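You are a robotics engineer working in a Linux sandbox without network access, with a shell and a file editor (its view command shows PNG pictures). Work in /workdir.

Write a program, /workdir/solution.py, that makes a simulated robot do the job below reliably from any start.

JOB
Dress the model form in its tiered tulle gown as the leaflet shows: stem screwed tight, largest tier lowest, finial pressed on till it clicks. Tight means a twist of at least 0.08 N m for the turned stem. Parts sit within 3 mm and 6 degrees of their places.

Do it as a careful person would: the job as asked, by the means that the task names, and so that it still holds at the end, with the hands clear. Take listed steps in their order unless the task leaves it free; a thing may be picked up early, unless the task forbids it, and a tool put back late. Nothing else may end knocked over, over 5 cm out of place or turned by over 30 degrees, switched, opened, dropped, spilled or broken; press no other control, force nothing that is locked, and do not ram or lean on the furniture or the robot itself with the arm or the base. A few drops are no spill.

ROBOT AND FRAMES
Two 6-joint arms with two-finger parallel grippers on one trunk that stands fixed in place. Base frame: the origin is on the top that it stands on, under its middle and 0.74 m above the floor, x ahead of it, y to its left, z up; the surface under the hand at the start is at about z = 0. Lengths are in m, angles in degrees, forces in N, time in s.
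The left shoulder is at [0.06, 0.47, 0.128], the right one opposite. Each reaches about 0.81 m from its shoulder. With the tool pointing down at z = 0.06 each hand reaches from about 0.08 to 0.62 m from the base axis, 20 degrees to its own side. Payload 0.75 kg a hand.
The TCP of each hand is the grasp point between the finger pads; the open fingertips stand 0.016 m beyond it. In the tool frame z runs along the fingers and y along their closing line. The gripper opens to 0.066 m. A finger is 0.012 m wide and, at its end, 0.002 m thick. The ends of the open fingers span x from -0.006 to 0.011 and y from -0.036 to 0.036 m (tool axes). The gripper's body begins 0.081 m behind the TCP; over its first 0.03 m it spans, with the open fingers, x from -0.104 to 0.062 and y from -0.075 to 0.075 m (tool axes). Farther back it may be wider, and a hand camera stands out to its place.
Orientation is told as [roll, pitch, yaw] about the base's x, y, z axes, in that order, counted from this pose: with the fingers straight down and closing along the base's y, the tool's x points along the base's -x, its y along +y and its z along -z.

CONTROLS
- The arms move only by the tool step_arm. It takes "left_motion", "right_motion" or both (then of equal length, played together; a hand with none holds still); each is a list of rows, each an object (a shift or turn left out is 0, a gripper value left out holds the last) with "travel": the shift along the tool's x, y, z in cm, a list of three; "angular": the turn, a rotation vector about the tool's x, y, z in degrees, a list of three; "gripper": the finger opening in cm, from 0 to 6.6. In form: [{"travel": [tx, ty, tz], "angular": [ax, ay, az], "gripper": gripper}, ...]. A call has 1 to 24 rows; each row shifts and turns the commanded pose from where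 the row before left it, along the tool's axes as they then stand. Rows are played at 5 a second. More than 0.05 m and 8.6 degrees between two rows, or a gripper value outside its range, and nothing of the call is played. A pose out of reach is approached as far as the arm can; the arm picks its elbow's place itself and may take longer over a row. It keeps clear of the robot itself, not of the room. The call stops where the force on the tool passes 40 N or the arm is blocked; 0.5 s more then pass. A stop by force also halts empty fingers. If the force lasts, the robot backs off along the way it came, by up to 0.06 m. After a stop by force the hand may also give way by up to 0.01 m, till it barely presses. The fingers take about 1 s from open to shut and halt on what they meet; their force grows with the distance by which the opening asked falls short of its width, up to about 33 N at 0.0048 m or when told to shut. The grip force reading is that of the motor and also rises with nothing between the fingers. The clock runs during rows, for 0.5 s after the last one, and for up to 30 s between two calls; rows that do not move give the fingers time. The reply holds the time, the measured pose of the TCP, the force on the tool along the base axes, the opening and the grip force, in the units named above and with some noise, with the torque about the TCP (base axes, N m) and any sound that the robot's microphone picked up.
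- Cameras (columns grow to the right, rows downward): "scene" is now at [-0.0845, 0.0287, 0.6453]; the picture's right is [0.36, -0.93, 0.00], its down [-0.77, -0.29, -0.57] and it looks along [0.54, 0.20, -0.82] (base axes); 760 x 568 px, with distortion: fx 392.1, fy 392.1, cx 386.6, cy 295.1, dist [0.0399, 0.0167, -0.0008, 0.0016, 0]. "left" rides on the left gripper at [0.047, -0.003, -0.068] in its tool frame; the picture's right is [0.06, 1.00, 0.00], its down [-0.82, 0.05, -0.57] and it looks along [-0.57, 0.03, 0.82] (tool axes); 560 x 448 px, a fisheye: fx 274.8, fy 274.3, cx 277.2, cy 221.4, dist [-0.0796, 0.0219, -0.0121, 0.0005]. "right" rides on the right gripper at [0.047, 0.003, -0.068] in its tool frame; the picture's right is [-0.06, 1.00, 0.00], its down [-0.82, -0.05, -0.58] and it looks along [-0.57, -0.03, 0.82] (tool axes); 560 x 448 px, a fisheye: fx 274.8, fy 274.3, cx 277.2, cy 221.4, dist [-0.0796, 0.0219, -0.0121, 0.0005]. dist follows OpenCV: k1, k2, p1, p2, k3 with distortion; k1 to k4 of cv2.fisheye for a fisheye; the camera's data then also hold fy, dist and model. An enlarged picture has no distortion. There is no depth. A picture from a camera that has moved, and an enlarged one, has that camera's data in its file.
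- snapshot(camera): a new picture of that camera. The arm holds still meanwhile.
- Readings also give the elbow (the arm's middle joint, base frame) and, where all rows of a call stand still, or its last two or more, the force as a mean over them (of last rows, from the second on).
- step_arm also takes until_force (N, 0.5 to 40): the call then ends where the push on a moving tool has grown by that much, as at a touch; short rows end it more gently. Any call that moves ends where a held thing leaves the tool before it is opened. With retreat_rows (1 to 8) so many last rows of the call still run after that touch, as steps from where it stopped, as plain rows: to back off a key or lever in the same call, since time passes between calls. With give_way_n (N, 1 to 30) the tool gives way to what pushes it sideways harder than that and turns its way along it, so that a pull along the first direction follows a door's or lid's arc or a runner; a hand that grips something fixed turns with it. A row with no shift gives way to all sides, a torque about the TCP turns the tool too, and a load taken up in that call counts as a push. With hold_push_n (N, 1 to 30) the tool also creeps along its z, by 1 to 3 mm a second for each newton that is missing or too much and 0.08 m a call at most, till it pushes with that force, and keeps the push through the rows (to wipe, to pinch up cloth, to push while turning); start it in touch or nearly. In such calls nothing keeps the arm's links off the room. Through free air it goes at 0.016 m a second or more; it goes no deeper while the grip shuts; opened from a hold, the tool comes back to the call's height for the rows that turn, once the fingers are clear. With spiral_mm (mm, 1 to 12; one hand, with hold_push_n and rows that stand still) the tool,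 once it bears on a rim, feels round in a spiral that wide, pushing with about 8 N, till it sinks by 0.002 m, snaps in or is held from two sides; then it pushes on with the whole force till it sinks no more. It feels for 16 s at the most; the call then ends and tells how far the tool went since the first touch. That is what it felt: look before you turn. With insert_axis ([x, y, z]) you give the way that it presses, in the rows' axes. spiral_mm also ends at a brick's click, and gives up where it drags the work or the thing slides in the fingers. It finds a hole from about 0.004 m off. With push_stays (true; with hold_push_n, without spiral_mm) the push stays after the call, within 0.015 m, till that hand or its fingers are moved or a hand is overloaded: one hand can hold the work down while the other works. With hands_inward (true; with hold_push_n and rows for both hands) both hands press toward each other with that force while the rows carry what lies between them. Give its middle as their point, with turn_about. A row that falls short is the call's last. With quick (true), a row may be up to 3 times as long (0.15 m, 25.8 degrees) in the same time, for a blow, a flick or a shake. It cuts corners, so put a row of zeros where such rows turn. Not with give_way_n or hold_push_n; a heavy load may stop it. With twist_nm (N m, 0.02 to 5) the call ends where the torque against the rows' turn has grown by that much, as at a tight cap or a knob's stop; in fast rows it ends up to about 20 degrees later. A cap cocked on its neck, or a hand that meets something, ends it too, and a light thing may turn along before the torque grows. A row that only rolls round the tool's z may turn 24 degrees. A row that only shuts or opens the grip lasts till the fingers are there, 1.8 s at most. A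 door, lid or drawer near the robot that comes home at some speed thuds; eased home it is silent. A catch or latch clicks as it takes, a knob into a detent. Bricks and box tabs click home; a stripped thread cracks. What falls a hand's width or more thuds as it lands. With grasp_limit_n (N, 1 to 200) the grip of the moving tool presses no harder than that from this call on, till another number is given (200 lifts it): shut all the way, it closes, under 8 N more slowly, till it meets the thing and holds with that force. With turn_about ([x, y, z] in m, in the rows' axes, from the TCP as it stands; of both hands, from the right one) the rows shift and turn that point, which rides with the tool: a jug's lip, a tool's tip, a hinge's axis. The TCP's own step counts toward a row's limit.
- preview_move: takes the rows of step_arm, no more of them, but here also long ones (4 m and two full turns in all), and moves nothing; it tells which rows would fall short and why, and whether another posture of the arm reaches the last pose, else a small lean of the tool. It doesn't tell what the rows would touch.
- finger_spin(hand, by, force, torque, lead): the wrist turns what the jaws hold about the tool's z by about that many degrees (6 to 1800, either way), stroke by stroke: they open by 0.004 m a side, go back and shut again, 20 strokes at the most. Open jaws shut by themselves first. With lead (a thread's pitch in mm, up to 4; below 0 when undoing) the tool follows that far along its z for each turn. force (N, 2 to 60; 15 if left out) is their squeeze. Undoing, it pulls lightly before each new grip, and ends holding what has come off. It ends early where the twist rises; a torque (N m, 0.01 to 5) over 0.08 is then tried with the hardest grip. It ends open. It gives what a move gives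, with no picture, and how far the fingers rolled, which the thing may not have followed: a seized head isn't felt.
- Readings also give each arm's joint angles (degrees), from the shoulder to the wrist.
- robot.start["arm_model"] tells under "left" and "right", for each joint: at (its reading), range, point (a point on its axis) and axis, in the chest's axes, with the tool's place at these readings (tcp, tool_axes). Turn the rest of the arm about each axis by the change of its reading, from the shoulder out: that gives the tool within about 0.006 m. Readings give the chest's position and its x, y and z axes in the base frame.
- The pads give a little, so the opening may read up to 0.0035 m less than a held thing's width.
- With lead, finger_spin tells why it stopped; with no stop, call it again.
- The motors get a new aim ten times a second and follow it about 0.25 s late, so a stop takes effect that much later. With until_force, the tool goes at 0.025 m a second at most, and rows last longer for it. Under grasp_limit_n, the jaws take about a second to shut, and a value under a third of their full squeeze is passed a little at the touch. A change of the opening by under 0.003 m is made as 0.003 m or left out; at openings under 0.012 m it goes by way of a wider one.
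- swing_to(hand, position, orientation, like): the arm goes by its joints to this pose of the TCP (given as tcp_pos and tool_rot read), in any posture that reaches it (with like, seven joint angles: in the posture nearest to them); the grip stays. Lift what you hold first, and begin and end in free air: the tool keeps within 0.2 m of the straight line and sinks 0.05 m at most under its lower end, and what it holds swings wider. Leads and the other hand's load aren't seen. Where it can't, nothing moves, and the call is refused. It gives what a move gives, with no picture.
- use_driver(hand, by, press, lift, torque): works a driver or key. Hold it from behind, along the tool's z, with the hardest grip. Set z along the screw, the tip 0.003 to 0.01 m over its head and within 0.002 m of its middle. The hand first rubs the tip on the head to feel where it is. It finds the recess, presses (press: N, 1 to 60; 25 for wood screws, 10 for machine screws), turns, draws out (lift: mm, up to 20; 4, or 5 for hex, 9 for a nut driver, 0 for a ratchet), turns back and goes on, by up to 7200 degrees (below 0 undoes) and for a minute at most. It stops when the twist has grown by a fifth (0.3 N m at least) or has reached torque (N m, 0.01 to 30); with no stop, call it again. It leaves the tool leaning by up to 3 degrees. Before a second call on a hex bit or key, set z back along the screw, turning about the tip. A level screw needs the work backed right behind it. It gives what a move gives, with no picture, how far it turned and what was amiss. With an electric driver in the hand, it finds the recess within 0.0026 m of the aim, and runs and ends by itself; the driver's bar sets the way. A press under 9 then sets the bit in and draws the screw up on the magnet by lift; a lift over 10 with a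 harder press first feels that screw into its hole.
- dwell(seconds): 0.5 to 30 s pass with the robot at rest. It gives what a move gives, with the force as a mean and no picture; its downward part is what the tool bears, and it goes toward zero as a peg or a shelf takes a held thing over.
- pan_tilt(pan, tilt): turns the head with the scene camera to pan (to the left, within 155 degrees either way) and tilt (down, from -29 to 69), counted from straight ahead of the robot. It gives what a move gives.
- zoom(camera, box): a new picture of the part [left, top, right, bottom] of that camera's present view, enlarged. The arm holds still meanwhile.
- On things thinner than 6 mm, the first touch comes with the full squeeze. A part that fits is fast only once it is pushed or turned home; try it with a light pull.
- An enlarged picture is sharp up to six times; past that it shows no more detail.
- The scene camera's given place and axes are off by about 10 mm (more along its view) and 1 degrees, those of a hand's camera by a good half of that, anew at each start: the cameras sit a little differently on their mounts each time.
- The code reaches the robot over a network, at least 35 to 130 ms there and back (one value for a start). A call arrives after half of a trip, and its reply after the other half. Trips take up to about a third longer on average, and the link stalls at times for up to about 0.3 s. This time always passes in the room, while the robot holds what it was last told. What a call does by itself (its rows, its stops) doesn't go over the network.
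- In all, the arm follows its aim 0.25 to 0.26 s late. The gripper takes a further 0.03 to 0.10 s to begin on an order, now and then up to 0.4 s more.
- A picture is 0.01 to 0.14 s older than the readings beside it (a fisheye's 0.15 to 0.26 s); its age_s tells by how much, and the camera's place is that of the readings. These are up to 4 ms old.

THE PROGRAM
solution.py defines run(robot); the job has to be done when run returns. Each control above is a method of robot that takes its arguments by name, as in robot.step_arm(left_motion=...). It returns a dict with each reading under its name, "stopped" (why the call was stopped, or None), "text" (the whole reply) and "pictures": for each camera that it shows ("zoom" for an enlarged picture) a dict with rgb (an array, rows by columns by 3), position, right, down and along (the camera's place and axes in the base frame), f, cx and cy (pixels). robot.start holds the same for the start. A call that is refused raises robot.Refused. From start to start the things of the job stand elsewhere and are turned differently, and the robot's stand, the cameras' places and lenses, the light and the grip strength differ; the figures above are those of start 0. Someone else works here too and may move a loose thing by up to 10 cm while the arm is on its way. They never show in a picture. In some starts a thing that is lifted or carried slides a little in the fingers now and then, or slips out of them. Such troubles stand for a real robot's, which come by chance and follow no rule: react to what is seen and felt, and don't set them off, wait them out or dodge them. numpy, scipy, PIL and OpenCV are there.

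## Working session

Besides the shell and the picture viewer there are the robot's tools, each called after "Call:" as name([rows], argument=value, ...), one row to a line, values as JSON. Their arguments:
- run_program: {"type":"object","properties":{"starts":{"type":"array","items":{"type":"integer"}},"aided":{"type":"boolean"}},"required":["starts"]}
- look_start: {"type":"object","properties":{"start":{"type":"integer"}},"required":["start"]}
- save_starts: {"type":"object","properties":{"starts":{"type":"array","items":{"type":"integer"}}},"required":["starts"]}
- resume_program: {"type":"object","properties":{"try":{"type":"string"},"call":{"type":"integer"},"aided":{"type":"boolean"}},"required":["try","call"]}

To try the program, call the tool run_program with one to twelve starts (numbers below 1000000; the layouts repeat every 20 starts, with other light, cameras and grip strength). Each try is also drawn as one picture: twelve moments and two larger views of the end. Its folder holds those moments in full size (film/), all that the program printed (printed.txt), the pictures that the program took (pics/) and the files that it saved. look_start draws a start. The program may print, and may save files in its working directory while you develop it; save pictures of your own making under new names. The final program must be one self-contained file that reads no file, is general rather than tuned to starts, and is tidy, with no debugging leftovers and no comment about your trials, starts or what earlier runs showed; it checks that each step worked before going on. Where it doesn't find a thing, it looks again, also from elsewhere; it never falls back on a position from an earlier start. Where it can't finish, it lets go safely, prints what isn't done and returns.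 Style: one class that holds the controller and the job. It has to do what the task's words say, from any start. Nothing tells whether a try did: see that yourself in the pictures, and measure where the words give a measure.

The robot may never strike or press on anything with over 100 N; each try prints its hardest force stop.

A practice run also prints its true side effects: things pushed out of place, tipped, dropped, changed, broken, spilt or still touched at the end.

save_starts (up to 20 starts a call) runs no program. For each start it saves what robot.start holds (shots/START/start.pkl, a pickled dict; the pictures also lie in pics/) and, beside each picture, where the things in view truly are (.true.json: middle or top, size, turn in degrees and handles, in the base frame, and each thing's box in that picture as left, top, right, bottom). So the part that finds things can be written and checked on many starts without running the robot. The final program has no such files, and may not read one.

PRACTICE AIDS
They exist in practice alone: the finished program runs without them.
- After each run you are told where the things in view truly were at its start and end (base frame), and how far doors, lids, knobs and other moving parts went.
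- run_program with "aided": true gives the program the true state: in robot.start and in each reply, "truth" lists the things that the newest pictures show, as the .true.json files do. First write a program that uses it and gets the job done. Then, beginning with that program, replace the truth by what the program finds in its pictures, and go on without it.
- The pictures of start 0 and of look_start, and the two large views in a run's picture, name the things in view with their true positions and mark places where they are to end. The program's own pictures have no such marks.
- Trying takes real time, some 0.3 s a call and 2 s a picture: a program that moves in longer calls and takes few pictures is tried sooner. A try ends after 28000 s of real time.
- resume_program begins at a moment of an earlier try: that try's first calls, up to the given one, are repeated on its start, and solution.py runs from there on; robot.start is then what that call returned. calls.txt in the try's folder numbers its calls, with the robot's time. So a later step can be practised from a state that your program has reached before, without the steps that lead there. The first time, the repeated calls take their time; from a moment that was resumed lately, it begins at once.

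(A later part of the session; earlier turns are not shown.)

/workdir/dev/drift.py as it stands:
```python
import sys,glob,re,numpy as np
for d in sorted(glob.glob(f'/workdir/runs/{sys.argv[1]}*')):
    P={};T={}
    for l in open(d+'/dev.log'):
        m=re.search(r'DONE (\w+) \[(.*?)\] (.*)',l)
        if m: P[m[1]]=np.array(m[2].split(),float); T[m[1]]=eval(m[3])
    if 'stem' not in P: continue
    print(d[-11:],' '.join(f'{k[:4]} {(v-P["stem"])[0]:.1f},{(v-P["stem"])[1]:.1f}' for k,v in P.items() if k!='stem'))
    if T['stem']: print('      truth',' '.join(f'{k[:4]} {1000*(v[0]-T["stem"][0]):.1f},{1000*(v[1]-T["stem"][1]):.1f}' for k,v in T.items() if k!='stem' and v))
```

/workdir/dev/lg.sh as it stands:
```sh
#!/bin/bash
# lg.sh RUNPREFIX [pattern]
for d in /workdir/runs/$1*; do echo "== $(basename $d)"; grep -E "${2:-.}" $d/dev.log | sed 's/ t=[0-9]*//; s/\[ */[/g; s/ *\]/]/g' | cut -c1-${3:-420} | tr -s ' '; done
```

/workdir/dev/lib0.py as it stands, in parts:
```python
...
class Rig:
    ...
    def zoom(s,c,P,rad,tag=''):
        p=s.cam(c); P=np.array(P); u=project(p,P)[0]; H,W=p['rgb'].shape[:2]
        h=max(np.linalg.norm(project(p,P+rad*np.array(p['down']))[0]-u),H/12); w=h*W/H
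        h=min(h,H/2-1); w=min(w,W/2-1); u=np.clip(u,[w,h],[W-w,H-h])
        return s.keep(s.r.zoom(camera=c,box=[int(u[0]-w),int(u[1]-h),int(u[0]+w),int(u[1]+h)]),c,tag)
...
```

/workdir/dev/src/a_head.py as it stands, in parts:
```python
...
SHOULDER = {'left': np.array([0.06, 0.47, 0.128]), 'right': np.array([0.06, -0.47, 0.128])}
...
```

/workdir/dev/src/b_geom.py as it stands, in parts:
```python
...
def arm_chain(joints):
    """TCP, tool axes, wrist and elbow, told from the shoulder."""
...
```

```bash
cd /workdir && (cd dev; python3 drift.py 041); show(){ sed 's/ t=[0-9]*//; s/\[ */[/g' | cut -c1-${1:-300} | tr -s ' '; }; awk '/errors/{e[++n]=$0} END{for(i=n-2;i<=n;i++)print e[i]}' runs/041_start109/dev.log | show; awk '/CHECKPOINT screw/{f=1} f' runs/041_start109/dev.log | grep -v 'settle\|picked' | show 330
```

```text
41_start102 cage 0.4,0.1 larg -0.4,-0.6 larg -0.4,0.0 medi 0.0,0.5 smal 0.5,0.4 sash -0.2,0.8 bodi -0.7,0.4 ruff 0.0,0.2 chok -0.2,0.0 fini -0.4,0.3
41_start103 cage 0.1,-0.1 larg -0.7,-1.0 larg 0.1,-1.4 medi 0.4,-0.8 smal 0.2,-0.7 sash 0.1,0.2 bodi 0.0,-1.0 ruff 0.0,-0.4 chok 0.2,-0.5 fini -0.6,-0.7
41_start104 cage 0.1,0.2 larg 0.8,-0.4 larg 0.5,-0.1 medi 0.5,0.0 smal 0.3,-0.5 sash 0.3,-0.1 bodi 0.4,0.2 ruff 0.5,0.4 chok 0.0,0.3 fini 1.0,-0.1
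41_start105 cage -0.3,-0.5 larg -0.4,-0.9 larg 0.1,-0.8 medi 0.5,-1.0 smal 0.1,-1.5 sash 0.3,-1.3 bodi 0.1,-0.5 ruff 0.2,-0.7 chok 0.7,-0.7 fini 0.6,-0.9
41_start108 cage 0.2,0.2 larg -0.9,0.6 larg -0.7,0.1 medi 0.0,0.6 smal -0.3,0.3 sash -0.7,0.6 bodi 0.6,0.1 ruff -0.5,0.1 chok -0.6,0.6 fini -0.1,0.5
41_start109 cage -0.1,0.6 larg 0.5,0.1 larg -0.5,-0.4 medi -1.0,0.7 smal -0.5,-0.2 sash -0.6,0.5 bodi -1.5,0.7 ruff -0.9,0.2 chok -0.9,0.1 fini -0.2,-2.2
41_start110 cage -0.1,-0.2 larg 0.2,-0.9 larg -0.5,-0.6 medi 0.1,-1.2 smal -0.4,-0.7 sash -0.5,-0.5 bodi 0.2,-0.6 ruff 0.2,-0.2 chok 0.0,-0.4
41_start111 cage -0.5,-0.1 larg 0.4,-0.4 larg -0.3,-0.7 medi -0.1,0.1 smal -0.4,-0.2 sash -0.7,0.0 bodi -0.1,0.6 ruff -0.3,0.0 chok -0.3,0.1 fini 0.1,0.1
41_start113 cage 0.3,-1.2 larg 0.6,-0.2 larg 0.3,0.5 medi -0.6,-0.5 smal 0.5,0.8 sash -0.4,0.5 bodi 0.2,0.9 ruff -0.6,1.0 chok -0.8,0.6 fini -0.8,0.9
41_start114 cage 0.4,-0.2 larg 0.1,0.4 larg 0.4,-0.2 medi 0.2,-0.1 smal 0.0,0.2 sash 0.5,0.0 bodi -0.1,1.0 ruff -0.1,0.6 chok 0.2,0.2 fini 0.1,0.6
41_start115 cage -0.1,0.2 larg -0.4,-0.6 larg -0.4,0.0 medi -1.0,-0.7 smal 0.0,0.5 sash -0.5,0.2 bodi -0.3,-0.1 ruff -0.7,0.4 chok -0.7,0.1 fini -1.1,0.3
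41_start116 cage 0.9,-0.7 larg 0.7,-0.5 larg 0.2,-0.4 medi 0.2,-0.2 smal 0.1,-0.5 sash 0.1,-0.2 bodi -0.1,0.1 ruff -0.1,0.4 chok -0.1,0.7 fini -0.3,0.4
[66] errors left [-0.0, 0.1, -0.1, 2.0, 1.1, -4.0, -0.0, 0.0, 0.1, 0.1, -0.1, -0.0, -1.5, 4.1, 1.2, 0.1, 0.0, -0.0]
[66] errors right [-0.0, -0.1, 0.0, 2.3, 1.9, -0.7, 13.2, -2.6, -0.0, 0.2, 0.1, -0.0, -5.1, 0.6, 12.2, -0.1, -0.1, -0.1]
[66] errors scene [0.0, 0.0, 0.0, 0.0, 0.0, 0.0, 0.0, 0.0, 0.0, 0.0, 0.0, 0.0, 2.0, -3.4, -10.3, -0.3, -0.3, 0.5]
[180] CHECKPOINT screw
[182] fit left stem r15 pw 0.53 at [327.9 36.6 50.9] mv [-0.2 -0.4 -0.5] tilt 0.3 dt 0.0
[192] fit left stem r6 pw 0.45 at [328.4 36.3 50.3] mv [0.5 -0.3 -0.6] tilt 0.7 dt 0.7
[217] fit left stem r6 pw 0.43 at [328.6 35.7 49.4] mv [0.7 -0.9 -1.5] tilt 0.7 dt 0.7
[244] fit left stem r6 pw 0.47 at [328.5 35.5 48.6] mv [0.6 -1. -2.2] tilt 0.4 dt 0.4
[268] fit left stem r6 pw 0.44 at [328.8 35.2 47.5] mv [0.9 -1.3 -3.4] tilt 0.6 dt 0.6
[298] SCREW | 6 6 2 4 6 6 6 2 -1 4 1 2 -1 2 -1 0 <F8 ff33> | 2 0 1 4 0 3 4 0 -2 3 1 1 1 2 1 2 <F3 ff33> | 1 3 3 3 3 2 5 0 1 5 -2 0 0 0 0 1 <F6 ff34> | 4 3 4 2 3 2 1 2 0 4 2 3 9 37 (31) (28) (30) (22) <F2 ff33>
[299] fit left stem r10 pw 0.52 at [329.9 35.1 48.2] mv [1.4 -1.4 2.2] tilt 0.2 dt 0.2
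[299] DONE stem [329.7 35. 46.5] None
[300] CHECKPOINT cage
[303] fit scene stem r8 pw 0.55 at [323.2 34.9 53.5] mv [-6.5 -0.1 7. ] tilt 0.6 dt 0.6
[305] fit scene choker r4 pw 0.76 at [288.4 -159.6 -1.9] mv [3.4 -1.6 -5.9] tilt 0.7 dt 0.7
[305] MOVE cage left from [140. -94. 60.] FORM [329. 35. 80.] lean 10.0 10.0 
[307] fit left cage r15 pw 0.51 at [140.4 -94.7 58.5] mv [0.2 -0.5 -1.5] tilt 0.6 dt 0.6
[312] fit left cage r8 pw 0.57 at [141.3 -94.7 90.5] mv [0.7 -0.7 -0.6] tilt 0.9 dt 0.4
[314] fit left cage r8 pw 0.58 at [327.5 32.9 162.5] mv [0.1 -0.3 0.1] tilt 0.5 dt 0.0
[326] LOWER cage left -0.9 1.9,-0.4,50.5:1.2 1.1,1.2,30.8:1.3 0.8,0.2,21.1:1.3 0.1,-0.4,17.0:1.8 -0.5,0.3,11.5:-0.2 0.0,-0.8,10.6:1.6 1.0,-0.1,8.2:2.4 0.8,-0.0,5.5:1.6 0.9,0.0,1.7:3.0 1.0,0.3,-0.4:3.8 1.0,0.2,-0.9:4.6 0.9,0.2,-0.9:7.7
[329] fit left cage r10 pw 0.45 at [329.8 35.5 79.3] mv [0.5 0.5 -0.7] tilt 0.2 dt 0.2
[329] DONE cage [329.6 35.6 79.8] None
[330] CHECKPOINT largest
[332] fit scene cage r8 pw 0.54 at [330.3 35.4 78.4] mv [0.6 -0.2 -1.4] tilt 0.4 dt 0.4
[334] fit scene choker r4 pw 0.77 at [288.6 -159.7 -1.8] mv [3.4 -1.6 -5.8] tilt 0.7 dt 0.7
[334] MOVE largest left from [416. 472. 98.] FORM [330. 36. 104.] lean 10.0 10.0 
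[336] fit left largest r15 pw 0.53 at [416.5 472.3 97.3] mv [0.4 0.1 -0.6] tilt 0.1 dt 0.1
[343] fit left largest r8 pw 0.63 at [417.4 471.1 123.1] mv [0.6 -1. -0.1] tilt 0.2 dt 0.1
[345] fit left largest r8 pw 0.62 at [331.4 37.7 223.7] mv [0.4 0.1 -0.2] tilt 1.1 dt 0.0
[356] LOWER largest left -0.3 -0.6,-2.1,93.5:1.8 -0.2,0.5,64.7:1.3 1.0,0.4,37.0:1.4 0.6,-0.4,23.3:1.1 -0.6,0.4,16.4:1.1 -0.6,-0.3,13.2:1.4 -0.5,-1.1,11.6:1.5 -0.2,0.1,9.1:1.4 0.2,-0.2,4.5:0.9 0.8,-0.5,-0.3:5.4 0.9,-0.6,-0.3:10.9
[359] fit left largest r10 pw 0.56 at [330.2 35.1 104.4] mv [0.8 -0.3 0.4] tilt 0.3 dt 0.3
[359] DONE largest [330.2 35.1 104.2] None
[360] CHECKPOINT large
[362] fit scene largest r8 pw 0.63 at [329.1 34.8 105.2] mv [-1.2 -0.3 1. ] tilt 0.1 dt 0.1
[364] fit scene choker r4 pw 0.77 at [288.3 -159.6 -1.7] mv [3.3 -1.6 -5.7] tilt 0.7 dt 0.7
[364] MOVE large left from [405. 270. 78.] FORM [330. 35. 126.] lean 10.0 10.0 
[366] fit left large r15 pw 0.57 at [405.7 270.2 77.1] mv [0.3 -0.2 -0.8] tilt 0.4 dt 0.4
[377] fit left large r8 pw 0.59 at [406.7 270.3 103.5] mv [0.7 0.1 -0.2] tilt 0.2 dt 0.1
[379] fit left large r8 pw 0.60 at [333.7 36.3 224.7] mv [0.2 -0.1 0.2] tilt 0.9 dt 0.2
[394] LOWER large left -0.4 -0.6,0.4,72.8:1.7 0.2,0.3,44.3:1.6 0.5,0.0,26.9:1.5 -0.1,0.1,17.7:1.2 0.1,-0.3,15.9:1.1 -0.5,-1.1,13.1:1.6 0.0,0.6,12.3:0.3 0.7,-0.3,9.8:2.0 -0.3,-0.7,8.1:1.3 -0.4,-0.1,1.3:0.9 -0.4,0.5,0.2:0.8 -1.7,-0.2,0.6:1.6 -1.7,0.4,0.4:0.7 -0.9,0.2,-0.2:3.5 -0.8,-0.4,-0.4:11.2
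[397] fit left large r10 pw 0.59 at [329.1 34.7 126.3] mv [-1. -0.3 0.3] tilt 0.1 dt 0.1
[397] DONE large [329.2 34.6 126.1] None
[398] CHECKPOINT medium
[400] fit scene large r8 pw 0.58 at [327.7 34.2 127.6] mv [-1.5 -0.4 1.5] tilt 0.2 dt 0.2
[402] fit scene choker r4 pw 0.77 at [288.3 -159.6 -1.7] mv [3.3 -1.6 -5.7] tilt 0.7 dt 0.7
[402] MOVE medium right from [470. -163. 65.] FORM [329. 34. 148.] lean 20.0 20.0 
[404] fit right medium r15 pw 0.41 at [469.9 -163.7 65.4] mv [0.4 -0.6 0.3] tilt 0.3 dt 0.3
[413] fit right medium r8 pw 0.56 at [469.3 -163.1 90.7] mv [-0.6 -0.1 0.5] tilt 0.3 dt 0.3
[415] fit right medium r8 pw 0.61 at [330.5 31.1 239. ] mv [0.3 -0. -0.4] tilt 0.7 dt 0.2
[429] LOWER medium left -0.2 1.3,0.8,59.2:1.3 -1.0,0.0,34.7:1.3 0.3,0.6,24.9:-0.5 -0.7,0.3,19.5:0.7 0.3,-0.9,13.6:-0.5 1.3,1.0,14.2:0.9 0.5,0.1,12.8:0.5 0.1,0.3,11.5:0.3 -0.2,0.6,10.2:1.6 -0.2,-0.8,9.8:-0.1 -0.9,-1.4,4.7:-1.1 0.5,1.6,0.5:3.6 0.2,1.6,0.4:5.8 -0.1,1.3,-0.2:8.7
[432] fit right medium r10 pw 0.59 at [328.7 35.2 151. ] mv [-0.3 0.7 3. ] tilt 0.2 dt 0.2
[432] DONE medium [328.7 35.7 148.8] None
[433] CHECKPOINT small
[435] fit scene medium r8 pw 0.55 at [329.8 35.6 147.3] mv [1.1 -0. -1.5] tilt 0.5 dt 0.5
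[437] fit scene choker r4 pw 0.77 at [288.3 -159.6 -1.6] mv [3.2 -1.5 -5.6] tilt 0.7 dt 0.7
[437] MOVE small left from [466. 85. 51.] FORM [329. 36. 170.] lean 10.0 10.0 
[439] fit left small r15 pw 0.57 at [466.1 85.1 49.8] mv [0.3 -0.1 -1.2] tilt 0.3 dt 0.3
[448] fit left small r8 pw 0.59 at [465.3 85. 77.1] mv [-0.3 -0.4 0.1] tilt 0.3 dt 0.2
[450] fit left small r8 pw 0.64 at [326.3 33.4 244.2] mv [-0.4 0. 0.1] tilt 0.6 dt 0.1
[459] LOWER small left -0.0 -0.7,0.6,44.2:1.6 -0.0,1.1,27.8:1.6 0.9,0.5,21.6:1.8 1.9,1.3,14.5:1.1 1.0,0.6,12.1:0.9 0.2,-0.4,7.2:1.7 0.5,-0.8,3.2:1.8 0.9,-0.7,0.1:3.0 1.3,-1.3,-0.0:7.3
[462] fit left small r10 pw 0.57 at [329.3 34.7 169.8] mv [0.6 -0.9 -0.2] tilt 0.1 dt 0.1
[462] DONE small [329.2 34.8 169.9] None
[463] CHECKPOINT sash
[465] fit scene small r8 pw 0.59 at [328.8 34.6 170.7] mv [-0.4 -0.1 0.8] tilt 0.1 dt 0.1
[467] fit scene choker r4 pw 0.76 at [288.4 -159.6 -1.7] mv [3.3 -1.6 -5.7] tilt 0.7 dt 0.7
[467] MOVE sash left from [203. 211. 14.] FORM [329. 35. 186.] lean 10.0 10.0 
[469] fit left sash r15 pw 0.57 at [203.9 210.5 13.5] mv [0.5 -0.6 -0.5] tilt 0.7 dt 0.7
[481] fit left sash r8 pw 0.66 at [202.7 208.6 37.7] mv [-0.4 -1.1 -0.5] tilt 0.6 dt 0.5
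[483] fit left sash r8 pw 0.68 at [326.3 35.8 226.7] mv [0.4 -0.4 -0.3] tilt 0.6 dt 0.0
[484] fit left small r6 pw 0.36 at [329.5 34.8 169.4] mv [0.3 -0. -0.5] tilt 0.2 dt 0.2
[497] LOWER sash left -0.8 1.4,-0.7,30.7:2.3 -0.4,0.0,19.8:1.9 0.3,-0.4,18.0:2.5 0.3,-0.1,13.2:1.9 0.2,-0.0,13.2:1.1 -0.0,-0.1,11.2:2.0 -0.3,0.5,9.9:3.6 -0.3,0.8,5.8:2.6 -0.3,0.5,-0.4:2.8 -0.2,0.4,-0.4:2.6 -0.6,0.6,-0.6:1.5 -0.2,0.0,-0.9:6.7 0.3,-0.1,-0.8:12.6
[500] fit left sash r10 pw 0.56 at [329.2 35.4 185.7] mv [-0. 0.6 -0.3] tilt 0.5 dt 0.5
[500] DONE sash [329.1 35.5 185.9] None
[501] CHECKPOINT bodice
[503] fit scene sash r8 pw 0.63 at [330. 35.4 185. ] mv [0.9 -0.1 -0.9] tilt 1.2 dt 1.2
[505] fit scene choker r4 pw 0.76 at [288.4 -159.5 -1.7] mv [3.3 -1.6 -5.7] tilt 0.7 dt 0.7
[505] MOVE bodice left from [166. 52. 66.] FORM [329. 35. 254.] lean 20.0 20.0 
[507] fit left bodice r15 pw 0.55 at [166. 52.9 67.5] mv [-0. 0.8 1.5] tilt 0.9 dt 0.9
[519] fit left bodice r8 pw 0.54 at [165.4 54.3 89.1] mv [0. 0. -0.] tilt 0.7 dt 0.1
[521] fit left bodice r8 pw 0.54 at [324.1 37.5 309.9] mv [-0. -0. 0.1] tilt 1.9 dt 0.1
[522] fit left sash r6 pw 0.50 at [329.6 35. 185.1] mv [0.4 -0.4 -0.7] tilt 0.0 dt 0.0
[533] LOWER bodice left -0.2 1.5,-2.7,22.0:1.3 0.7,2.1,18.6:2.4 0.6,0.3,14.4:1.4 -1.1,0.2,7.4:0.7 -1.1,0.4,0.2:3.2 -0.6,0.0,0.1:2.9 -0.9,-0.3,-0.1:4.8 -0.5,-0.5,-0.1:0.2 -0.1,-1.0,-0.2:1.2 -0.1,-1.0,-0.2:6.4 -0.6,0.2,-0.2:9.0
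[536] fit left bodice r10 pw 0.53 at [328.7 35.2 253.4] mv [-0.6 -0.1 -0.6] tilt 1.2 dt 1.2
[536] DONE bodice [328.2 35.7 254.1] None
[537] CHECKPOINT ruff
[539] fit scene bodice r8 pw 0.58 at [323.7 35.1 258.2] mv [-4.6 -0.5 4.1] tilt 2.0 dt 2.0
[541] fit scene choker r4 pw 0.77 at [288.5 -159.4 -1.8] mv [3.3 -1.6 -5.8] tilt 0.8 dt 0.8
[544] MOVE ruff left from [257. 428. 7.] FORM [328. 36. 248.] lean -30.0 -30.0 
[546] fit left ruff r15 pw 0.40 at [256.7 428. 6.8] mv [-0. 0.2 -0.2] tilt 1.3 dt 1.3
[554] fit left ruff r8 pw 0.60 at [256.9 427.1 33.3] mv [0.5 -0.6 2.2] tilt 0.3 dt 0.2
[556] fit left ruff r8 pw 0.66 at [327.3 40.1 299.2] mv [-0.8 -0.5 -2.5] tilt 1.2 dt 0.2
[557] fit left bodice r6 pw 0.41 at [325.4 38.9 254. ] mv [-2.7 3.3 -0. ] tilt 2.5 dt 2.5
[569] LOWER ruff left -1.2 -1.5,-0.7,38.0:1.5 -0.4,-0.6,26.3:2.5 0.4,-1.2,21.3:2.8 0.4,-0.1,21.4:2.8 0.2,0.4,18.6:2.2 0.5,0.7,18.1:1.2 0.2,-0.0,14.7:0.8 1.0,-1.4,8.3:2.5 -0.3,-0.3,5.2:2.3 1.7,-0.9,0.4:1.9 1.7,-0.5,-0.8:1.9 0.7,-2.2,-1.2:7.2
[572] fit left ruff r10 pw 0.57 at [329. 35.1 247.9] mv [0.9 -0.4 0.2] tilt 1.2 dt 1.2
[572] DONE ruff [328.8 35.2 247.8] None
[573] CHECKPOINT choker
[575] fit scene ruff r8 pw 0.57 at [325.5 34.9 250.3] mv [-3.3 -0.3 2.6] tilt 1.1 dt 1.1
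[577] fit scene choker r4 pw 0.77 at [288.3 -159.4 -1.9] mv [3.4 -1.6 -5.9] tilt 0.7 dt 0.7
[577] MOVE choker right from [285. -158. 4.] FORM [329. 35. 255.] lean -30.0 -30.0 
[579] fit right choker r15 pw 0.56 at [285.5 -157.6 3.6] mv [0.5 0.2 -0.4] tilt 0.6 dt 0.6
[588] fit right choker r8 pw 0.50 at [286. -157. 30.5] mv [0.3 0.9 0.2] tilt 0.5 dt 0.3
[591] fit right choker r8 pw 0.50 at [328.4 38.9 294.2] mv [0.7 0.9 -1. ] tilt 1.6 dt 2.1
[592] fit right ruff r6 pw 0.50 at [327.9 35.2 246.3] mv [-0.8 0.1 -1.4] tilt 0.6 dt 0.6
[603] LOWER choker left -2.5 -2.4,1.9,24.9:3.0 -0.1,-0.7,15.7:2.9 0.3,-1.4,14.0:-1.4 0.6,0.3,13.1:1.8 0.4,0.2,10.1:2.2 -0.1,0.7,9.1:2.1 0.6,0.1,4.6:3.1 -0.6,0.3,-1.4:2.4 0.2,-0.0,-1.4:1.1 1.5,0.3,-2.3:4.2 1.2,0.7,-2.5:8.3
[606] fit right choker r10 pw 0.49 at [328.5 35.4 255.1] mv [-0.2 0.2 -0.2] tilt 3.2 dt 3.2
[606] DONE choker [328.8 35.1 255.3] None
[607] CHECKPOINT finial
[610] fit scene choker r8 pw 0.53 at [326.8 35.1 257.3] mv [-2. -0. 2.] tilt 0.9 dt 0.9
[636] MOVE finial left from [131. 216. 10.] to [260. 330. 10.] lean 9.0 10.0 
[638] fit left finial r15 pw 0.69 at [131.1 215.7 9.5] mv [-0.3 0. -0.5] tilt 90.3 dt 0.5
[643] fit left finial r8 pw 0.75 at [130.1 216. 32.7] mv [0.7 -0.3 -0. ] tilt 90.5 dt 0.4
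[645] fit left finial r8 pw 0.74 at [259.1 327. 40.6] mv [-0.4 -0.9 -0.1] tilt 89.7 dt 0.1
[650] fit left finial r15 pw 0.72 at [264.2 334.9 10. ] mv [4.5 4.5 0.6] tilt 90.0 dt 0.2
[653] MOVE finial left from [264. 335. 10.] FORM [329. 35. 273.] lean -38.0 52.0 
[655] fit left finial r15 pw 0.52 at [263.8 335.5 9.2] mv [-0.3 0.6 -0.8] tilt 90.2 dt 0.2
[666] fit left finial r8 pw 0.56 at [262. 335.6 35.2] mv [-0.2 -0.7 0.3] tilt 90.0 dt 0.3
[668] fit left finial r8 pw 0.64 at [326.4 35.4 306.1] mv [0.4 -0.2 -0.9] tilt 0.4 dt 0.2
[669] fit left choker r6 pw 0.45 at [329.4 35.2 255.7] mv [0.6 0. 0.4] tilt 2.0 dt 2.0
[680] LOWER finial left 1.3 -1.4,-0.8,24.9:1.8 1.5,0.2,11.5:1.6 0.8,0.4,11.9:1.8 0.4,0.1,11.9:1.4 -1.3,0.1,8.6:1.9 -1.3,-0.7,8.0:2.1 0.1,-1.2,8.2:4.0 0.6,-0.9,7.9:6.2 1.4,1.5,1.7:3.3 0.4,-0.8,1.4:5.1 -0.4,-1.4,1.3:6.7
[683] fit left finial r10 pw 0.58 at [328.5 35.5 274.9] mv [-0.3 0.2 1.9] tilt 0.5 dt 0.5
[684] CHECKPOINT press
[686] fit left finial r15 pw 0.67 at [328.4 35.5 275.6] mv [-0. 0. 0.7] tilt 0.3 dt 0.2
[717] PRESS 288.8:7:w0.0 290.1:5:w0.0 288.3:2:w0.0 288.1:4:w0.0 288.3:8:w0.0 288.2:9:w0.0 287.9:10:w0.0 287.9:11:w0.0 287.6:9:w0.0 287.6:8:w0.0 287.5:9:w0.0 287.5:11:w0.0 287.4:11:w0.0 286.7:18:w0.0 286.6:20:w0.0 286.6:20:w0.0 263.7:10:w0.0 262.7:3:w0.0 288.6:-3:w0.0
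[717] PRINT Setback: the finial does not click
[721] CHECKPOINT finial
[723] fit left finial r20 pw 0.61 at [329.6 33.4 275. ] mv [0.7 -1.9 2. ] tilt 0.9 dt 0.9
[726] CHECKPOINT press
[728] fit left finial r15 pw 0.63 at [329.5 33. 275.3] mv [-0. -0.4 0.4] tilt 0.2 dt 0.7
 [743] step_arm NOTE heard: snap
[747] PRESS 292.4:3:w13.0 292.0:7:w13.0 291.9:6:w13.0 292.0:7:w13.0 291.7:7:w13.0 291.7:8:w13.0 291.6:8:w13.0 291.5:13:w13.0 291.3:14:w13.0 290.3:16:w13.0 290.8:8:w13.0 290.8:6:w13.0
[748] fit left finial r10 pw 0.63 at [329.3 33. 273.7] mv [0.5 -2.3 0.7] tilt 0.6 dt 0.6
[748] DONE finial [329.5 32.8 273.2] None
[751] PRINT The form is dressed.
[751] END cpu 42
```

```bash
cd /workdir && sed -n '684,695p' runs/041_start109/calls.txt | cut -c1-300; python3 - <<'EOF'
import numpy as np,sys
sys.path.insert(0,'/workdir/dev')
from core import *
np.set_printoptions(precision=1,suppress=True,linewidth=200)
M=np.loadtxt('/workdir/runs/041_start109/moves.txt')
for r in M[(M[:,0]>=680)&(M[:,0]<=745)]:
    q=r[34:40]; t,A,_,_=arm_chain(q); g=arm_chain(r[22:28])[0]
    print(int(r[0]),'left' if r[1] else 'right','tcp',(t+SHOULDER['left'])*1000,'goal',(g+SHOULDER['left'])*1000,'z',A[:,2]*100,'F',r[40:43])
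EOF
ls runs/041_start109/fits | sed -n '/^068/,/^072/p'; cat dev/core.py | head
```

```text
684 745.6 s dwell
685 747.6 s step_arm
686 747.7 s zoom
687 749.0 s step_arm
688 750.2 s step_arm
689 751.4 s step_arm
690 752.5 s step_arm
691 753.7 s step_arm
692 754.9 s step_arm
693 756.1 s step_arm
694 757.2 s step_arm
695 758.4 s step_arm
680 left tcp [322.1  40.2 282.9] goal [322.4  41.3 280.7] z [ 37.6 -70.6 -60. ] F [-0.1 -0.   6.7]
682 left tcp [321.4  41.1 318.9] goal [321.8  39.9 323.2] z [ 37.  -69.8 -61.3] F [-0.2  1.2 -2.3]
685 left tcp [321.8  31.  343.5] goal [322.7  34.4 345.5] z [ 15.  -34.  -92.8] F [-1.9  3.5 -2.6]
687 left tcp [320.6  34.3 323.6] goal [322.6  34.2 321.2] z [ 15.5 -34.1 -92.7] F [ 3.4 -5.9  3.8]
688 left tcp [323.9  34.3 296.9] goal [322.5  34.  296.3] z [ 15.  -34.2 -92.8] F [ 3.1 -5.7  3.2]
689 left tcp [323.7  34.7 296.6] goal [322.5  34.  296.3] z [ 15.7 -33.6 -92.8] F [ 2.2 -3.3  1.1]
690 left tcp [321.4  33.5 296.7] goal [322.5  34.  296.3] z [ 14.6 -34.3 -92.8] F [ 2.4 -3.8  2.3]
691 left tcp [321.8  33.8 296.6] goal [322.5  34.  296.3] z [ 14.7 -34.3 -92.8] F [-1.8  2.7 -2.1]
692 left tcp [323.8  34.  293.3] goal [322.5  34.  296.3] z [ 15.2 -32.8 -93.2] F [-2.8  4.6 -3.2]
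693 left tcp [321.6  35.5 299.5] goal [322.5  34.  296.3] z [ 15.3 -33.8 -92.8] F [ 0.9 -1.2 -0.6]
694 left tcp [321.6  34.7 299.5] goal [322.5  34.  296.3] z [ 15.2 -34.1 -92.8] F [ 0.6 -0.7  0.9]
695 left tcp [322.3  33.3 294.6] goal [322.5  34.  296.3] z [ 15.1 -34.1 -92.8] F [ 0.5 -1.3  2.5]
697 left tcp [323.   33.2 291.3] goal [322.1  33.2 291.7] z [ 15.1 -33.7 -92.9] F [ 2.3 -3.   6.5]
698 left tcp [320.7  35.  292.7] goal [322.1  33.2 289.3] z [ 15.1 -35.  -92.4] F [ 2.8 -4.7  4.9]
699 left tcp [322.4  32.7 290.9] goal [322.1  33.2 290.7] z [ 15.1 -34.8 -92.5] F [-2.8  4.5  1.6]
700 left tcp [322.3  33.2 290.7] goal [322.1  33.2 288.9] z [ 14.7 -34.1 -92.8] F [-2.9  4.4  4.3]
701 left tcp [323.6  32.2 290.9] goal [322.1  33.2 288.7] z [ 15.3 -34.2 -92.7] F [ 2.6 -3.2  7.6]
702 left tcp [322.   32.7 290.8] goal [322.1  33.2 288.9] z [ 15.3 -34.7 -92.5] F [ 2.6 -4.   8.7]
703 left tcp [320.8  32.4 290.6] goal [322.1  33.2 288.8] z [ 14.9 -35.1 -92.4] F [ 1.2 -1.4 10.4]
704 left tcp [321.1  32.7 290.5] goal [322.1  33.2 288.5] z [ 14.9 -34.9 -92.5] F [ 0.5 -1.6 10.6]
705 left tcp [322.9  34.6 290.2] goal [322.1  33.2 288.4] z [ 14.9 -34.6 -92.6] F [-1.8  2.3  8.6]
706 left tcp [323.   34.7 290.1] goal [322.1  33.2 288.2] z [ 15.9 -33.9 -92.7] F [-1.5  2.2  8.1]
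707 left tcp [320.9  33.3 290.1] goal [322.1  33.2 288.2] z [ 14.9 -34.6 -92.6] F [-2.3  3.5  8.8]
708 left tcp [321.2  33.  290.1] goal [322.1  33.2 288.1] z [ 14.7 -34.8 -92.6] F [-1.4  1.9 11.2]
709 left tcp [321.8  32.9 290. ] goal [322.1  33.2 288. ] z [ 14.9 -34.7 -92.6] F [-2.1  2.9 11.3]
710 left tcp [323.2  33.2 289.3] goal [322.1  33.2 288. ] z [ 15.5 -34.7 -92.5] F [-0.7  0.7 17.8]
711 left tcp [323.1  33.3 289.2] goal [322.1  33.2 287.3] z [ 15.3 -34.7 -92.5] F [ 0.9 -1.3 19.9]
712 left tcp [321.9  33.1 289.2] goal [322.1  33.2 287.2] z [ 14.9 -34.7 -92.6] F [ 0.2 -0.3 20.5]
713 left tcp [322.9  31.1 266.1] goal [322.1  33.2 287.2] z [ 12.4 -29.8 -94.6] F [ 0.2  0.5 10.3]
714 left tcp [319.3  34.8 265.3] goal [322.1  33.1 264.3] z [ 14.4 -33.9 -93. ] F [ 3.  -4.5  2.7]
715 left tcp [322.4  32.1 291.2] goal [322.1  33.2 294.7] z [ 14.9 -33.7 -93. ] F [-3.2  4.3 -3. ]
717 left tcp [323.3  33.5 332. ] goal [323.   32.8 331.6] z [ 15.4 -33.8 -92.8] F [-3.   5.3 -4.2]
720 left tcp [280.6 501.1 276. ] goal [280.5 501.  277.2] z [   0.3   -2.1 -100. ] F [2.5 0.3 2.1]
722 left tcp [301.   69.5 338.1] goal [302.6  69.8 338.7] z [ 23.3 -46.  -85.7] F [-2.3  2.8 -2.6]
724 left tcp [280.7 502.7 277.3] goal [280.5 501.  277.2] z [   1.1   -1.4 -100. ] F [2.6 0.8 1.7]
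727 left tcp [314.   31.  344.2] goal [321.2  33.8 344.3] z [ 30.8 -42.4 -85.2] F [-1.8  3.5 -2.4]
729 left tcp [321.5  34.5 323.6] goal [321.3  33.1 319.8] z [ 30.  -42.2 -85.5] F [ 2.6 -4.9  2.6]
730 left tcp [321.7  32.9 319.3] goal [321.3  33.1 319.8] z [ 29.9 -42.5 -85.4] F [ 2.2 -4.2  3.2]
731 left tcp [321.7  33.6 295.9] goal [321.3  33.1 294.8] z [ 29.8 -41.9 -85.8] F [ 3.1 -4.7  2.9]
732 left tcp [321.1  32.6 294.6] goal [321.3  33.1 294.8] z [ 30.6 -42.2 -85.4] F [ 3.1 -4.9  2.3]
734 left tcp [320.3  32.8 294.9] goal [320.7  32.6 293. ] z [ 30.5 -42.8 -85.1] F [ 2.6 -4.2  3.2]
735 left tcp [320.4  32.7 294.5] goal [320.7  32.6 292.9] z [ 30.7 -42.9 -85. ] F [ 2.2 -3.3  7. ]
736 left tcp [320.3  32.7 294.4] goal [320.7  32.6 292.5] z [ 30.6 -42.9 -85. ] F [-0.5  0.4  5.8]
737 left tcp [321.1  32.7 294.5] goal [320.7  32.6 292.4] z [ 30.4 -43.3 -84.9] F [-0.7  0.8  7.3]
738 left tcp [321.4  33.  294.2] goal [320.7  32.6 292.4] z [ 30.8 -42.8 -85. ] F [-2.   3.   6.7]
739 left tcp [320.8  32.6 294.2] goal [320.7  32.6 292.2] z [ 30.7 -42.8 -85. ] F [-0.6  2.   7.9]
740 left tcp [320.6  32.8 294.1] goal [320.7  32.6 292.2] z [ 30.5 -42.6 -85.2] F [-1.7  3.4  8.5]
741 left tcp [320.6  32.7 294. ] goal [320.7  32.6 292.1] z [ 30.4 -42.7 -85.2] F [ 0.7  0.2 12.5]
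742 left tcp [320.2  32.1 293.8] goal [320.7  32.6 292. ] z [ 30.4 -42.9 -85.1] F [ 0.6 -1.3 13.5]
743 left tcp [321.4  31.7 292.8] goal [320.7  32.6 291.8] z [ 30.8 -43.1 -84.8] F [ 0.2 -0.6 15.6]
744 left tcp [320.6  32.6 293.2] goal [320.7  32.6 296. ] z [ 30.3 -42.  -85.5] F [-1.7  3.1  8.2]
745 left tcp [320.2  32.5 293.3] goal [320.7  32.6 296. ] z [ 30.  -42.1 -85.6] F [-0.5  1.3  6.3]
0683_left_finial.jpg
0683_left_finial.pkl
0683_left_finial.raw.webp
0686_left_finial.jpg
0686_left_finial.pkl
0686_left_finial.raw.webp
0723_left_finial.jpg
import glob
exec(''.join(open(_f).read() for _f in sorted(glob.glob('/workdir/dev/src/[a-y]_*.py'))))
np.set_printoptions(precision=3, suppress=True, linewidth=200)
def mkview(d):
    return Record(camera=d.get('camera'), f=d['f'], centre=np.array(d['centre']), size=np.array(d['rgb'].shape[1::-1]), rgb=d['rgb'], blurred={}, fields={}, tone=np.log(d['rgb'].astype('f4') + 25))
def drawfit(view, shape, pivot, axis, z=1, im=None):
    if im is None: im = cv2.resize((255 * (view.rgb / 255.) ** 0.7).astype('u1'), None, fx=z, fy=z, interpolation=cv2.INTER_CUBIC)
    for u in trace(view, shape, pivot, axis, 8)[1]: cv2.circle(im, tuple((((u + .5) * z - .5) * 16).round().astype(int).tolist()), 14, (0, 255, 0), -1, cv2.LINE_AA, 4)
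    return im
```

```bash
cd /workdir && cat > solution.py <<'EOF'
import cv2
def run(robot):
    def pic(tag):
        p = robot.zoom(camera='left', box=[180, 130, 380, 290])['pictures']['zoom']['rgb']
        cv2.imwrite(tag + '.png', p[..., ::-1])
    pic('a')
    r = robot.step_arm(left_motion=[{'gripper': 0}, {'travel': [0, 0, 0]}], grasp_limit_n=200)
    print(r['left_grip_width'], r['left_tcp_pos'], r['left_force'], r['left_finger_force'])
    pic('b')
EOF
```

```text
(no output)
```

Call:
resume_program(try="041_start109", call=695)

```text
start 109: the program ran to its end; ended at 760 s after 3 calls; force stops 0; side effects: gown finial is still touched; picture: runs/042_start109/film.png
truly, at the start (base frame, m): model form foot middle [0.327, 0.033, 0.017], turned -60.0 degrees; hoop cage middle [0.138, -0.095, 0.038], turned -51.0 degrees; largest tulle tier middle [0.42, 0.467, 0.056], turned -179.0 degrees; large tulle tier middle [0.406, 0.266, 0.046], turned 88.0 degrees; medium tulle tier middle [0.466, -0.168, 0.04], turned -174.0 degrees; small tulle tier middle [0.465, 0.08, 0.033], turned 90.0 degrees; satin sash middle [0.204, 0.209, 0.014], turned 142.0 degrees; model bodice middle [0.165, 0.05, 0.04], turned -38.0 degrees; neck ruff middle [0.26, 0.425, 0.006], turned 114.0 degrees; pearl choker middle [0.282, -0.161, 0.004], turned -129.0 degrees; turned stem middle [0.336, 0.138, 0.014], turned -94.0 degrees; neck finial middle [0.132, 0.214, 0.01], turned -148.0 degrees; double bearing middle [0.295, -0.25, 0.015], turned -90.0 degrees; half bearing middle [0.22, -0.25, 0.008], turned -90.0 degrees; double bearing middle [0.295, -0.306, 0.015], turned -90.0 degrees; gown leaflet middle [0.638, 0.175, 0.133], turned -90.0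 degrees
truly, at the end (base frame, m): model form foot middle [0.328, 0.032, 0.017], turned -60.0 degrees; largest tulle tier middle [0.328, 0.031, 0.062], turned 130.0 degrees; large tulle tier middle [0.328, 0.031, 0.094], turned 66.0 degrees; medium tulle tier middle [0.329, 0.031, 0.123], turned -155.0 degrees; small tulle tier middle [0.329, 0.03, 0.152], turned 119.0 degrees; satin sash middle [0.329, 0.03, 0.186], turned 131.0 degrees; model bodice middle [0.328, 0.028, 0.228], turned -19.0 degrees; neck ruff middle [0.329, 0.028, 0.246], turned -176.0 degrees; pearl choker middle [0.329, 0.028, 0.255], turned 81.0 degrees; turned stem middle [0.328, 0.032, 0.046], turned -158.0 degrees; neck finial middle [0.329, 0.028, 0.274], turned 80.0 degrees; rubber buffer middle [0.295, -0.418, 0.007], turned -90.0 degrees; feed block middle [0.445, -0.5, 0.027], turned -90.0 degrees; half bearing middle [0.22, -0.418, 0.008], turned -90.0 degrees; rubber buffer middle [0.295, -0.362, 0.007], turned -90.0 degrees; half bearing middle [0.22, -0.362, 0.008], turned -90.0 degrees
0.0127 [0.3223, 0.033, 0.294] [-1.0, -0.9, 6.7] 32.9
```

```bash
cd /workdir/runs/042_start109 && python3 -c "
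import cv2,numpy as np
a=cv2.imread('a.png');b=cv2.imread('b.png');im=np.hstack([a,b]);cv2.imwrite('/tmp/ab.png',(255*(im/255.)**0.6).astype('u1'))"; cd /workdir; for r in 040 041; do bash dev/lg.sh $r 'PRESS' 250 | sed 's/:w[0-9.]*//2g' | paste - - | cut -c1-230; done
```

```text
== 040_start80	[1006] PRESS 293.2:4:w13.2 293.4:0 293.3:1 292.8:10 292.8:12 292.7:11 292.6:13 292.3:11 292.2:13 292.1:15 290.9:21 291.0:9 291.1:5
== 040_start81	[946] PRESS 294.3:8:w13.1 294.3:8 294.2:11 294.2:11 293.9:10 293.9:11 293.9:12 293.9:14 292.8:16 292.9:9 293.0:8 293.4:-1
== 040_start82	[857] PRESS 293.8:5:w12.9 293.4:8 293.4:11 293.0:15 292.9:15 291.6:13 291.7:4
== 040_start83	[853] PRESS 294.0:4:w13.0 293.8:5 294.0:6 293.8:8 293.7:15 292.7:19 292.9:7
== 040_start84	[711] PRESS 292.7:3:w13.2 292.6:3 292.5:5 292.5:6 292.4:9 292.4:9 292.3:10 292.3:10 292.2:12 292.2:15 291.3:14 291.2:10 291.3:7
== 040_start85	[873] PRESS 294.0:6:w13.3 293.4:11 293.4:12 292.8:13 292.4:13 291.3:14 291.0:16 289.9:24 289.9:8 290.1:2
== 040_start86	[975] PRESS 294.6:4:w13.0 294.2:3 294.2:3 294.2:5 294.2:9 294.2:9 291.4:10 291.1:15 290.8:15 290.8:9 290.7:10 289.6:18 289.9:4
== 040_start87	[1076] PRESS 293.0:2:w13.2 292.7:4 292.5:5 292.4:7 292.4:9 292.3:9 291.9:9 290.4:13 290.2:13 290.0:15 289.7:17 290.0:6
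== 040_start92	[736] PRESS 294.1:4:w13.0 293.9:4 293.9:0 294.0:0 293.8:6 293.9:5 293.7:5 293.4:5 293.4:13 293.1:8 292.9:12 292.3:14 290.9:17 290.9:5
== 040_start97	[916] PRESS 294.1:3:w13.1 293.8:4 293.8:7 293.6:9 293.5:10 293.4:10 293.4:9 292.9:11 292.6:14 291.8:13 291.6:14 291.4:15 290.4:18 290.7:9 290.9:2
== 040_start98	[748] PRESS 294.8:4:w13.0 294.8:7 294.9:4 294.6:5 294.5:9 294.5:13 293.0:13 293.2:6
== 040_start99	[1095] PRESS 293.1:3:w13.2 292.8:5 292.7:9 292.6:2 292.6:2 293.0:1 292.7:9 292.3:16 292.1:15 291.1:12 291.3:4
== 041_start102	[778] PRESS 294.4:10:w13.3 294.2:11 294.1:14 294.0:16 294.0:16 292.5:17 292.6:6
== 041_start103	[825] PRESS 293.3:7:w13.0 293.2:10 293.5:10 293.3:15 292.4:18 292.5:10 292.6:7
== 041_start104	[731] PRESS 292.7:3:w12.9 292.4:8 292.7:2 292.7:2 292.5:2 292.5:4 292.6:4 292.4:8 292.4:8 291.8:14 290.8:13 290.9:8
== 041_start105	[832] PRESS 293.9:4:w12.9 293.6:6 293.3:10 293.2:12 292.9:11 291.9:14 291.8:14 289.4:14 288.8:17 289.0:5
== 041_start108	[991] PRESS 293.8:3:w13.0 293.6:5 293.5:6 293.4:8 293.3:11 292.9:16 292.3:6
== 041_start109	[717] PRESS 288.8:7:w0.0 290.1:5 288.3:2 288.1:4 288.3:8 288.2:9 287.9:10 287.9:11 287.6:9 287.6:8 287.5:9 287.5:11 287.4:11 286.7:18 286.6:20 286.6:20 263.7:10 262.7:3
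[747] PRESS 292.4:3:w13.0 292.0:7 291.9:6 292.0:7 291.7:7 291.7:8 291.6:8 291.5:13 291.3:14 290.3:16 290.8:8 290.8:6	== 041_start110
== 041_start111	[1004] PRESS 291.3:10:w13.0 291.2:12 290.8:14 289.7:16 289.9:9 289.9:7
== 041_start113	[846] PRESS 293.9:3:w13.3 293.9:7 293.6:8 293.7:6 293.6:8 293.7:10 293.5:13 293.3:13 292.3:13 292.3:8 292.4:7
== 041_start114	[1133] PRESS 293.5:4:w13.2 293.3:1 293.4:3 293.3:5 293.3:7 293.2:12 292.7:13 291.8:14 289.8:16 290.4:4
== 041_start115	[647] PRESS 293.5:3:w13.2 293.6:5 293.3:10 293.2:2 293.3:0 293.2:1 293.0:9 292.7:14 292.0:14 289.8:16 289.8:16 289.1:16 289.5:2
== 041_start116	[981] PRESS 292.8:2:w13.2 292.4:4 292.3:5 292.3:5 292.2:5 292.1:4 291.9:8 291.9:10 291.6:16 290.7:16 290.7:7
```

View /tmp/ab.png

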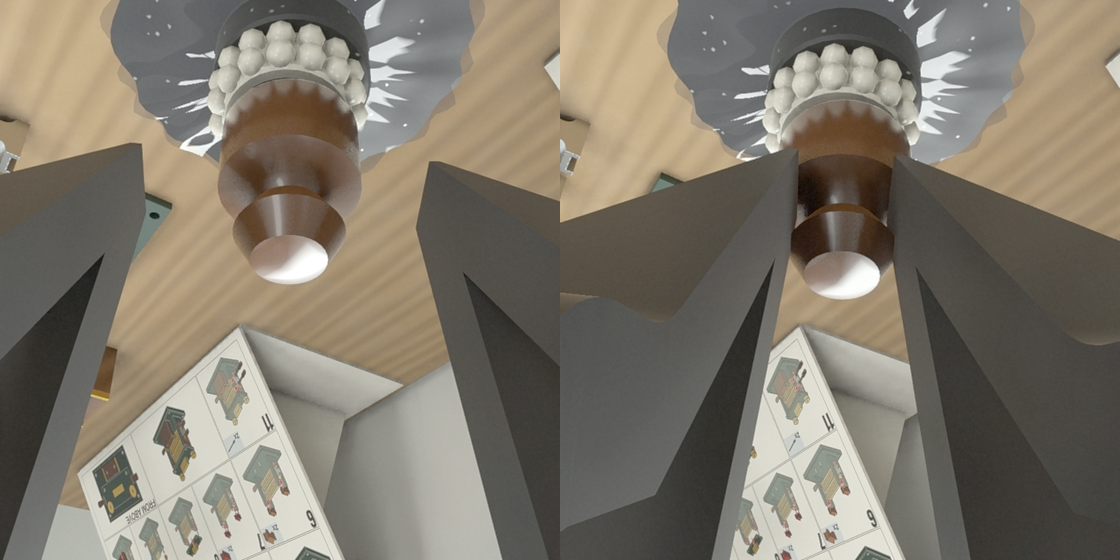

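```bash
cd /workdir && show(){ sed 's/ t=[0-9]*//; s/\[ */[/g' | cut -c1-${1:-300} | tr -s ' '; }; awk '/CHECKPOINT finial/{f=1} f' runs/041_start110/dev.log | head -32 | show 200; ls runs/041_start110/states | sort -n | tail -22 | tr '\n' ' '; sed -n 30,80p dev/t13.py
```

```text
[659] CHECKPOINT finial
[661] fit scene choker r8 pw 0.52 at [308.9 99.5 255.1] mv [0.6 -0.1 -0.2] tilt 2.1 dt 2.1
[676] MOVE finial left from [187. 326. 11.] FORM [308. 100. 273.] lean -35.0 52.0 
[678] fit left finial r15 pw 0.53 at [186.4 327.1 8.7] mv [-0.4 0.7 -1.8] tilt 89.9 dt 2.4
[683] fit left finial r8 pw 0.58 at [185.9 327.3 34. ] mv [-0.2 -0.2 0.5] tilt 90.0 dt 0.2
[683] picked load [0.7 -0.3 15. ] F [0.02 -0.09 -2.13] w 18.9 ff 22.8
 [684] step_arm NOTE heard: thud | stopped in row 8 (left hand): the held thing left the tool; the commanded pose is now the measured one
[684] PRINT Setback: the left arm stopped: stopped in row 8 (left hand): the held thing left the tool; the commanded pose is now the measured one
[689] CHECKPOINT finial
[691] fit left finial r20 pw 0.41 at [301.2 113.5 268.7] mv [-7.3 14. -4.3] tilt 3.1 dt 3.1
[693] fit left finial r20 pw 0.54 at [308.1 104.6 260.9] mv [-0.4 5.1 -12.1] tilt 0.7 dt 0.7
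[694] fit scene choker r8 pw 0.50 at [309.1 99.6 254.8] mv [0.7 0.1 -0.6] tilt 1.9 dt 1.9
[702] guesses finial 90 [(85, [123.0, 355.0, 9.0]), (23, [130.0, 358.0, 12.0])]
[703] fit scene finial r4 pw 0.60 at [123.9 357. 5.8] mv [1.2 2. -3.6] tilt 108.0 dt 4.0
[847] PRINT Setback: no hand can get at the finial
[849] CHECKPOINT finial
[850] fit scene choker r8 pw 0.52 at [309.1 99.7 254.8] mv [0.7 0.1 -0.6] tilt 2.1 dt 2.1
[995] PRINT Setback: no hand can get at the finial
[997] CHECKPOINT finial
[998] fit scene choker r8 pw 0.51 at [308.6 99.7 255.2] mv [0.2 0.1 -0.2] tilt 2.0 dt 2.0
[1143] PRINT Setback: no hand can get at the finial
[1145] CHECKPOINT finial
[1146] fit scene choker r8 pw 0.54 at [308.7 99.7 255.2] mv [0.3 0.1 -0.3] tilt 2.0 dt 2.0
[1291] PRINT Setback: no hand can get at the finial
[1293] CHECKPOINT finial
[1294] fit scene choker r8 pw 0.51 at [307.7 99.7 256.1] mv [-0.7 -0. 0.7] tilt 2.1 dt 2.1
[1439] PRINT Setback: no hand can get at the finial
[1441] CHECKPOINT finial
[1442] fit scene choker r8 pw 0.53 at [308.8 99.9 255. ] mv [0.4 0.1 -0.4] tilt 2.0 dt 2.0
[1587] PRINT Setback: no hand can get at the finial
[1589] CHECKPOINT finial
[1590] fit scene choker r8 pw 0.52 at [308.8 99.9 255. ] mv [0.4 0.1 -0.5] tilt 2.0 dt 2.0
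599.pkl 631.pkl 659.pkl 689.pkl 849.pkl 997.pkl 1145.pkl 1293.pkl 1441.pkl 1589.pkl 1737.pkl 1885.pkl 2033.pkl 2181.pkl 2329.pkl 2477.pkl 2625.pkl 2773.pkl 2921.pkl 3069.pkl 3217.pkl 3365.pkl         d=json.load(open(f'/workdir/shots/{L}/pics/000_{c}.true.json')); d=d if isinstance(d,list) else d['things']
        for t in d:
            if t['name'] in vis.NAMES: T[vis.NAMES[t['name']]]=t
    return T
def setup(L):
    D=Sim(Fake(pickle.load(open(f'/workdir/shots/{L}/start.pkl','rb')))); T=truth(L); D.worst=9
    if len(T)<12:
        import tiles
        T={**tiles.load([r for r in tiles.RUNS if r.endswith(str(20+L))][0])[1],**T}
    for n,p in D.parts.items():
        b,a=vis.true_pose(T[n]); c=np.array(T[n]['centre'])
        if a[2]>.99: a=UP
        p.pivot,p.axis,p.lost=c+a*(p.shape.pivot/1000-vis.HEIGHT[n]/2000),a,False
    D.ground=D.covered(); D.area=ConvexHull(D.ground)
    for a in D.arms.values(): a.calibrated=True; a.joints=a.aim=PARKED[a.side]
    D.tower=[D.parts['foot']]
    return D
def lean(ax): return np.degrees(np.arctan2(-ax[2,0],-ax[2,2])).round()
def simulate(L):
    D=setup(L); out=[]; t0=time.process_time()
    try:
        while len(D.tower)<12:
            D.park_both(); part=D.next_part()
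            for o in list(D.parts.values())[len(D.tower)+1:]:
                if len(D.tower)>1 and D.in_the_way(o):
                    m=D.plan(o,to_form=False); out.append(f'CLEAR:{o.name}'); D.set_down(D.pick(o,m),m)
            txt=part.name[:3]
            out.append(txt)
            for i in range(5):
                m=D.plan(part); arm=D.pick(part,m); out[-1]+=f'.{m.side[0].upper()}{"E"*int(m.slant==ENDWISE)}{lean(m.take):.0f}'+(f'>{lean(m.put):.0f}' if lean(m.put)!=lean(m.take) else '')
                if m.final: break
                D.set_down(arm,m)
            tcp,axes=D.carrying(arm.load,D.home(part),UP,m.put)
            D.travel(arm,D.joints_for(arm.side,tcp+(part.shape.slide+part.shape.mouth+30)/1000*UP,axes)); D.settle(arm,tcp,axes); D.let_go(arm)
            if part.name=='stem':
                arm=D.take_on_form(part,26); r=np.degrees(D.roll_range(arm)); out[-1]+=f'({arm.side[0]}{r[1]-r[0]:.0f})'; D.let_go(arm)
            if part.name=='finial': arm=D.take_on_form(part,17); D.let_go(arm)
            D.tower.append(part)
        D.park_both()
    except Setback as e: out.append(f'!!! {e}')
    print(L,f'{time.process_time()-t0:.0f}s room{np.degrees(D.worst):.0f} pv{D.previews}',' '.join(out),flush=True)
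if __name__=='__main__':
    for L in eval(sys.argv[1]): simulate(L)
```

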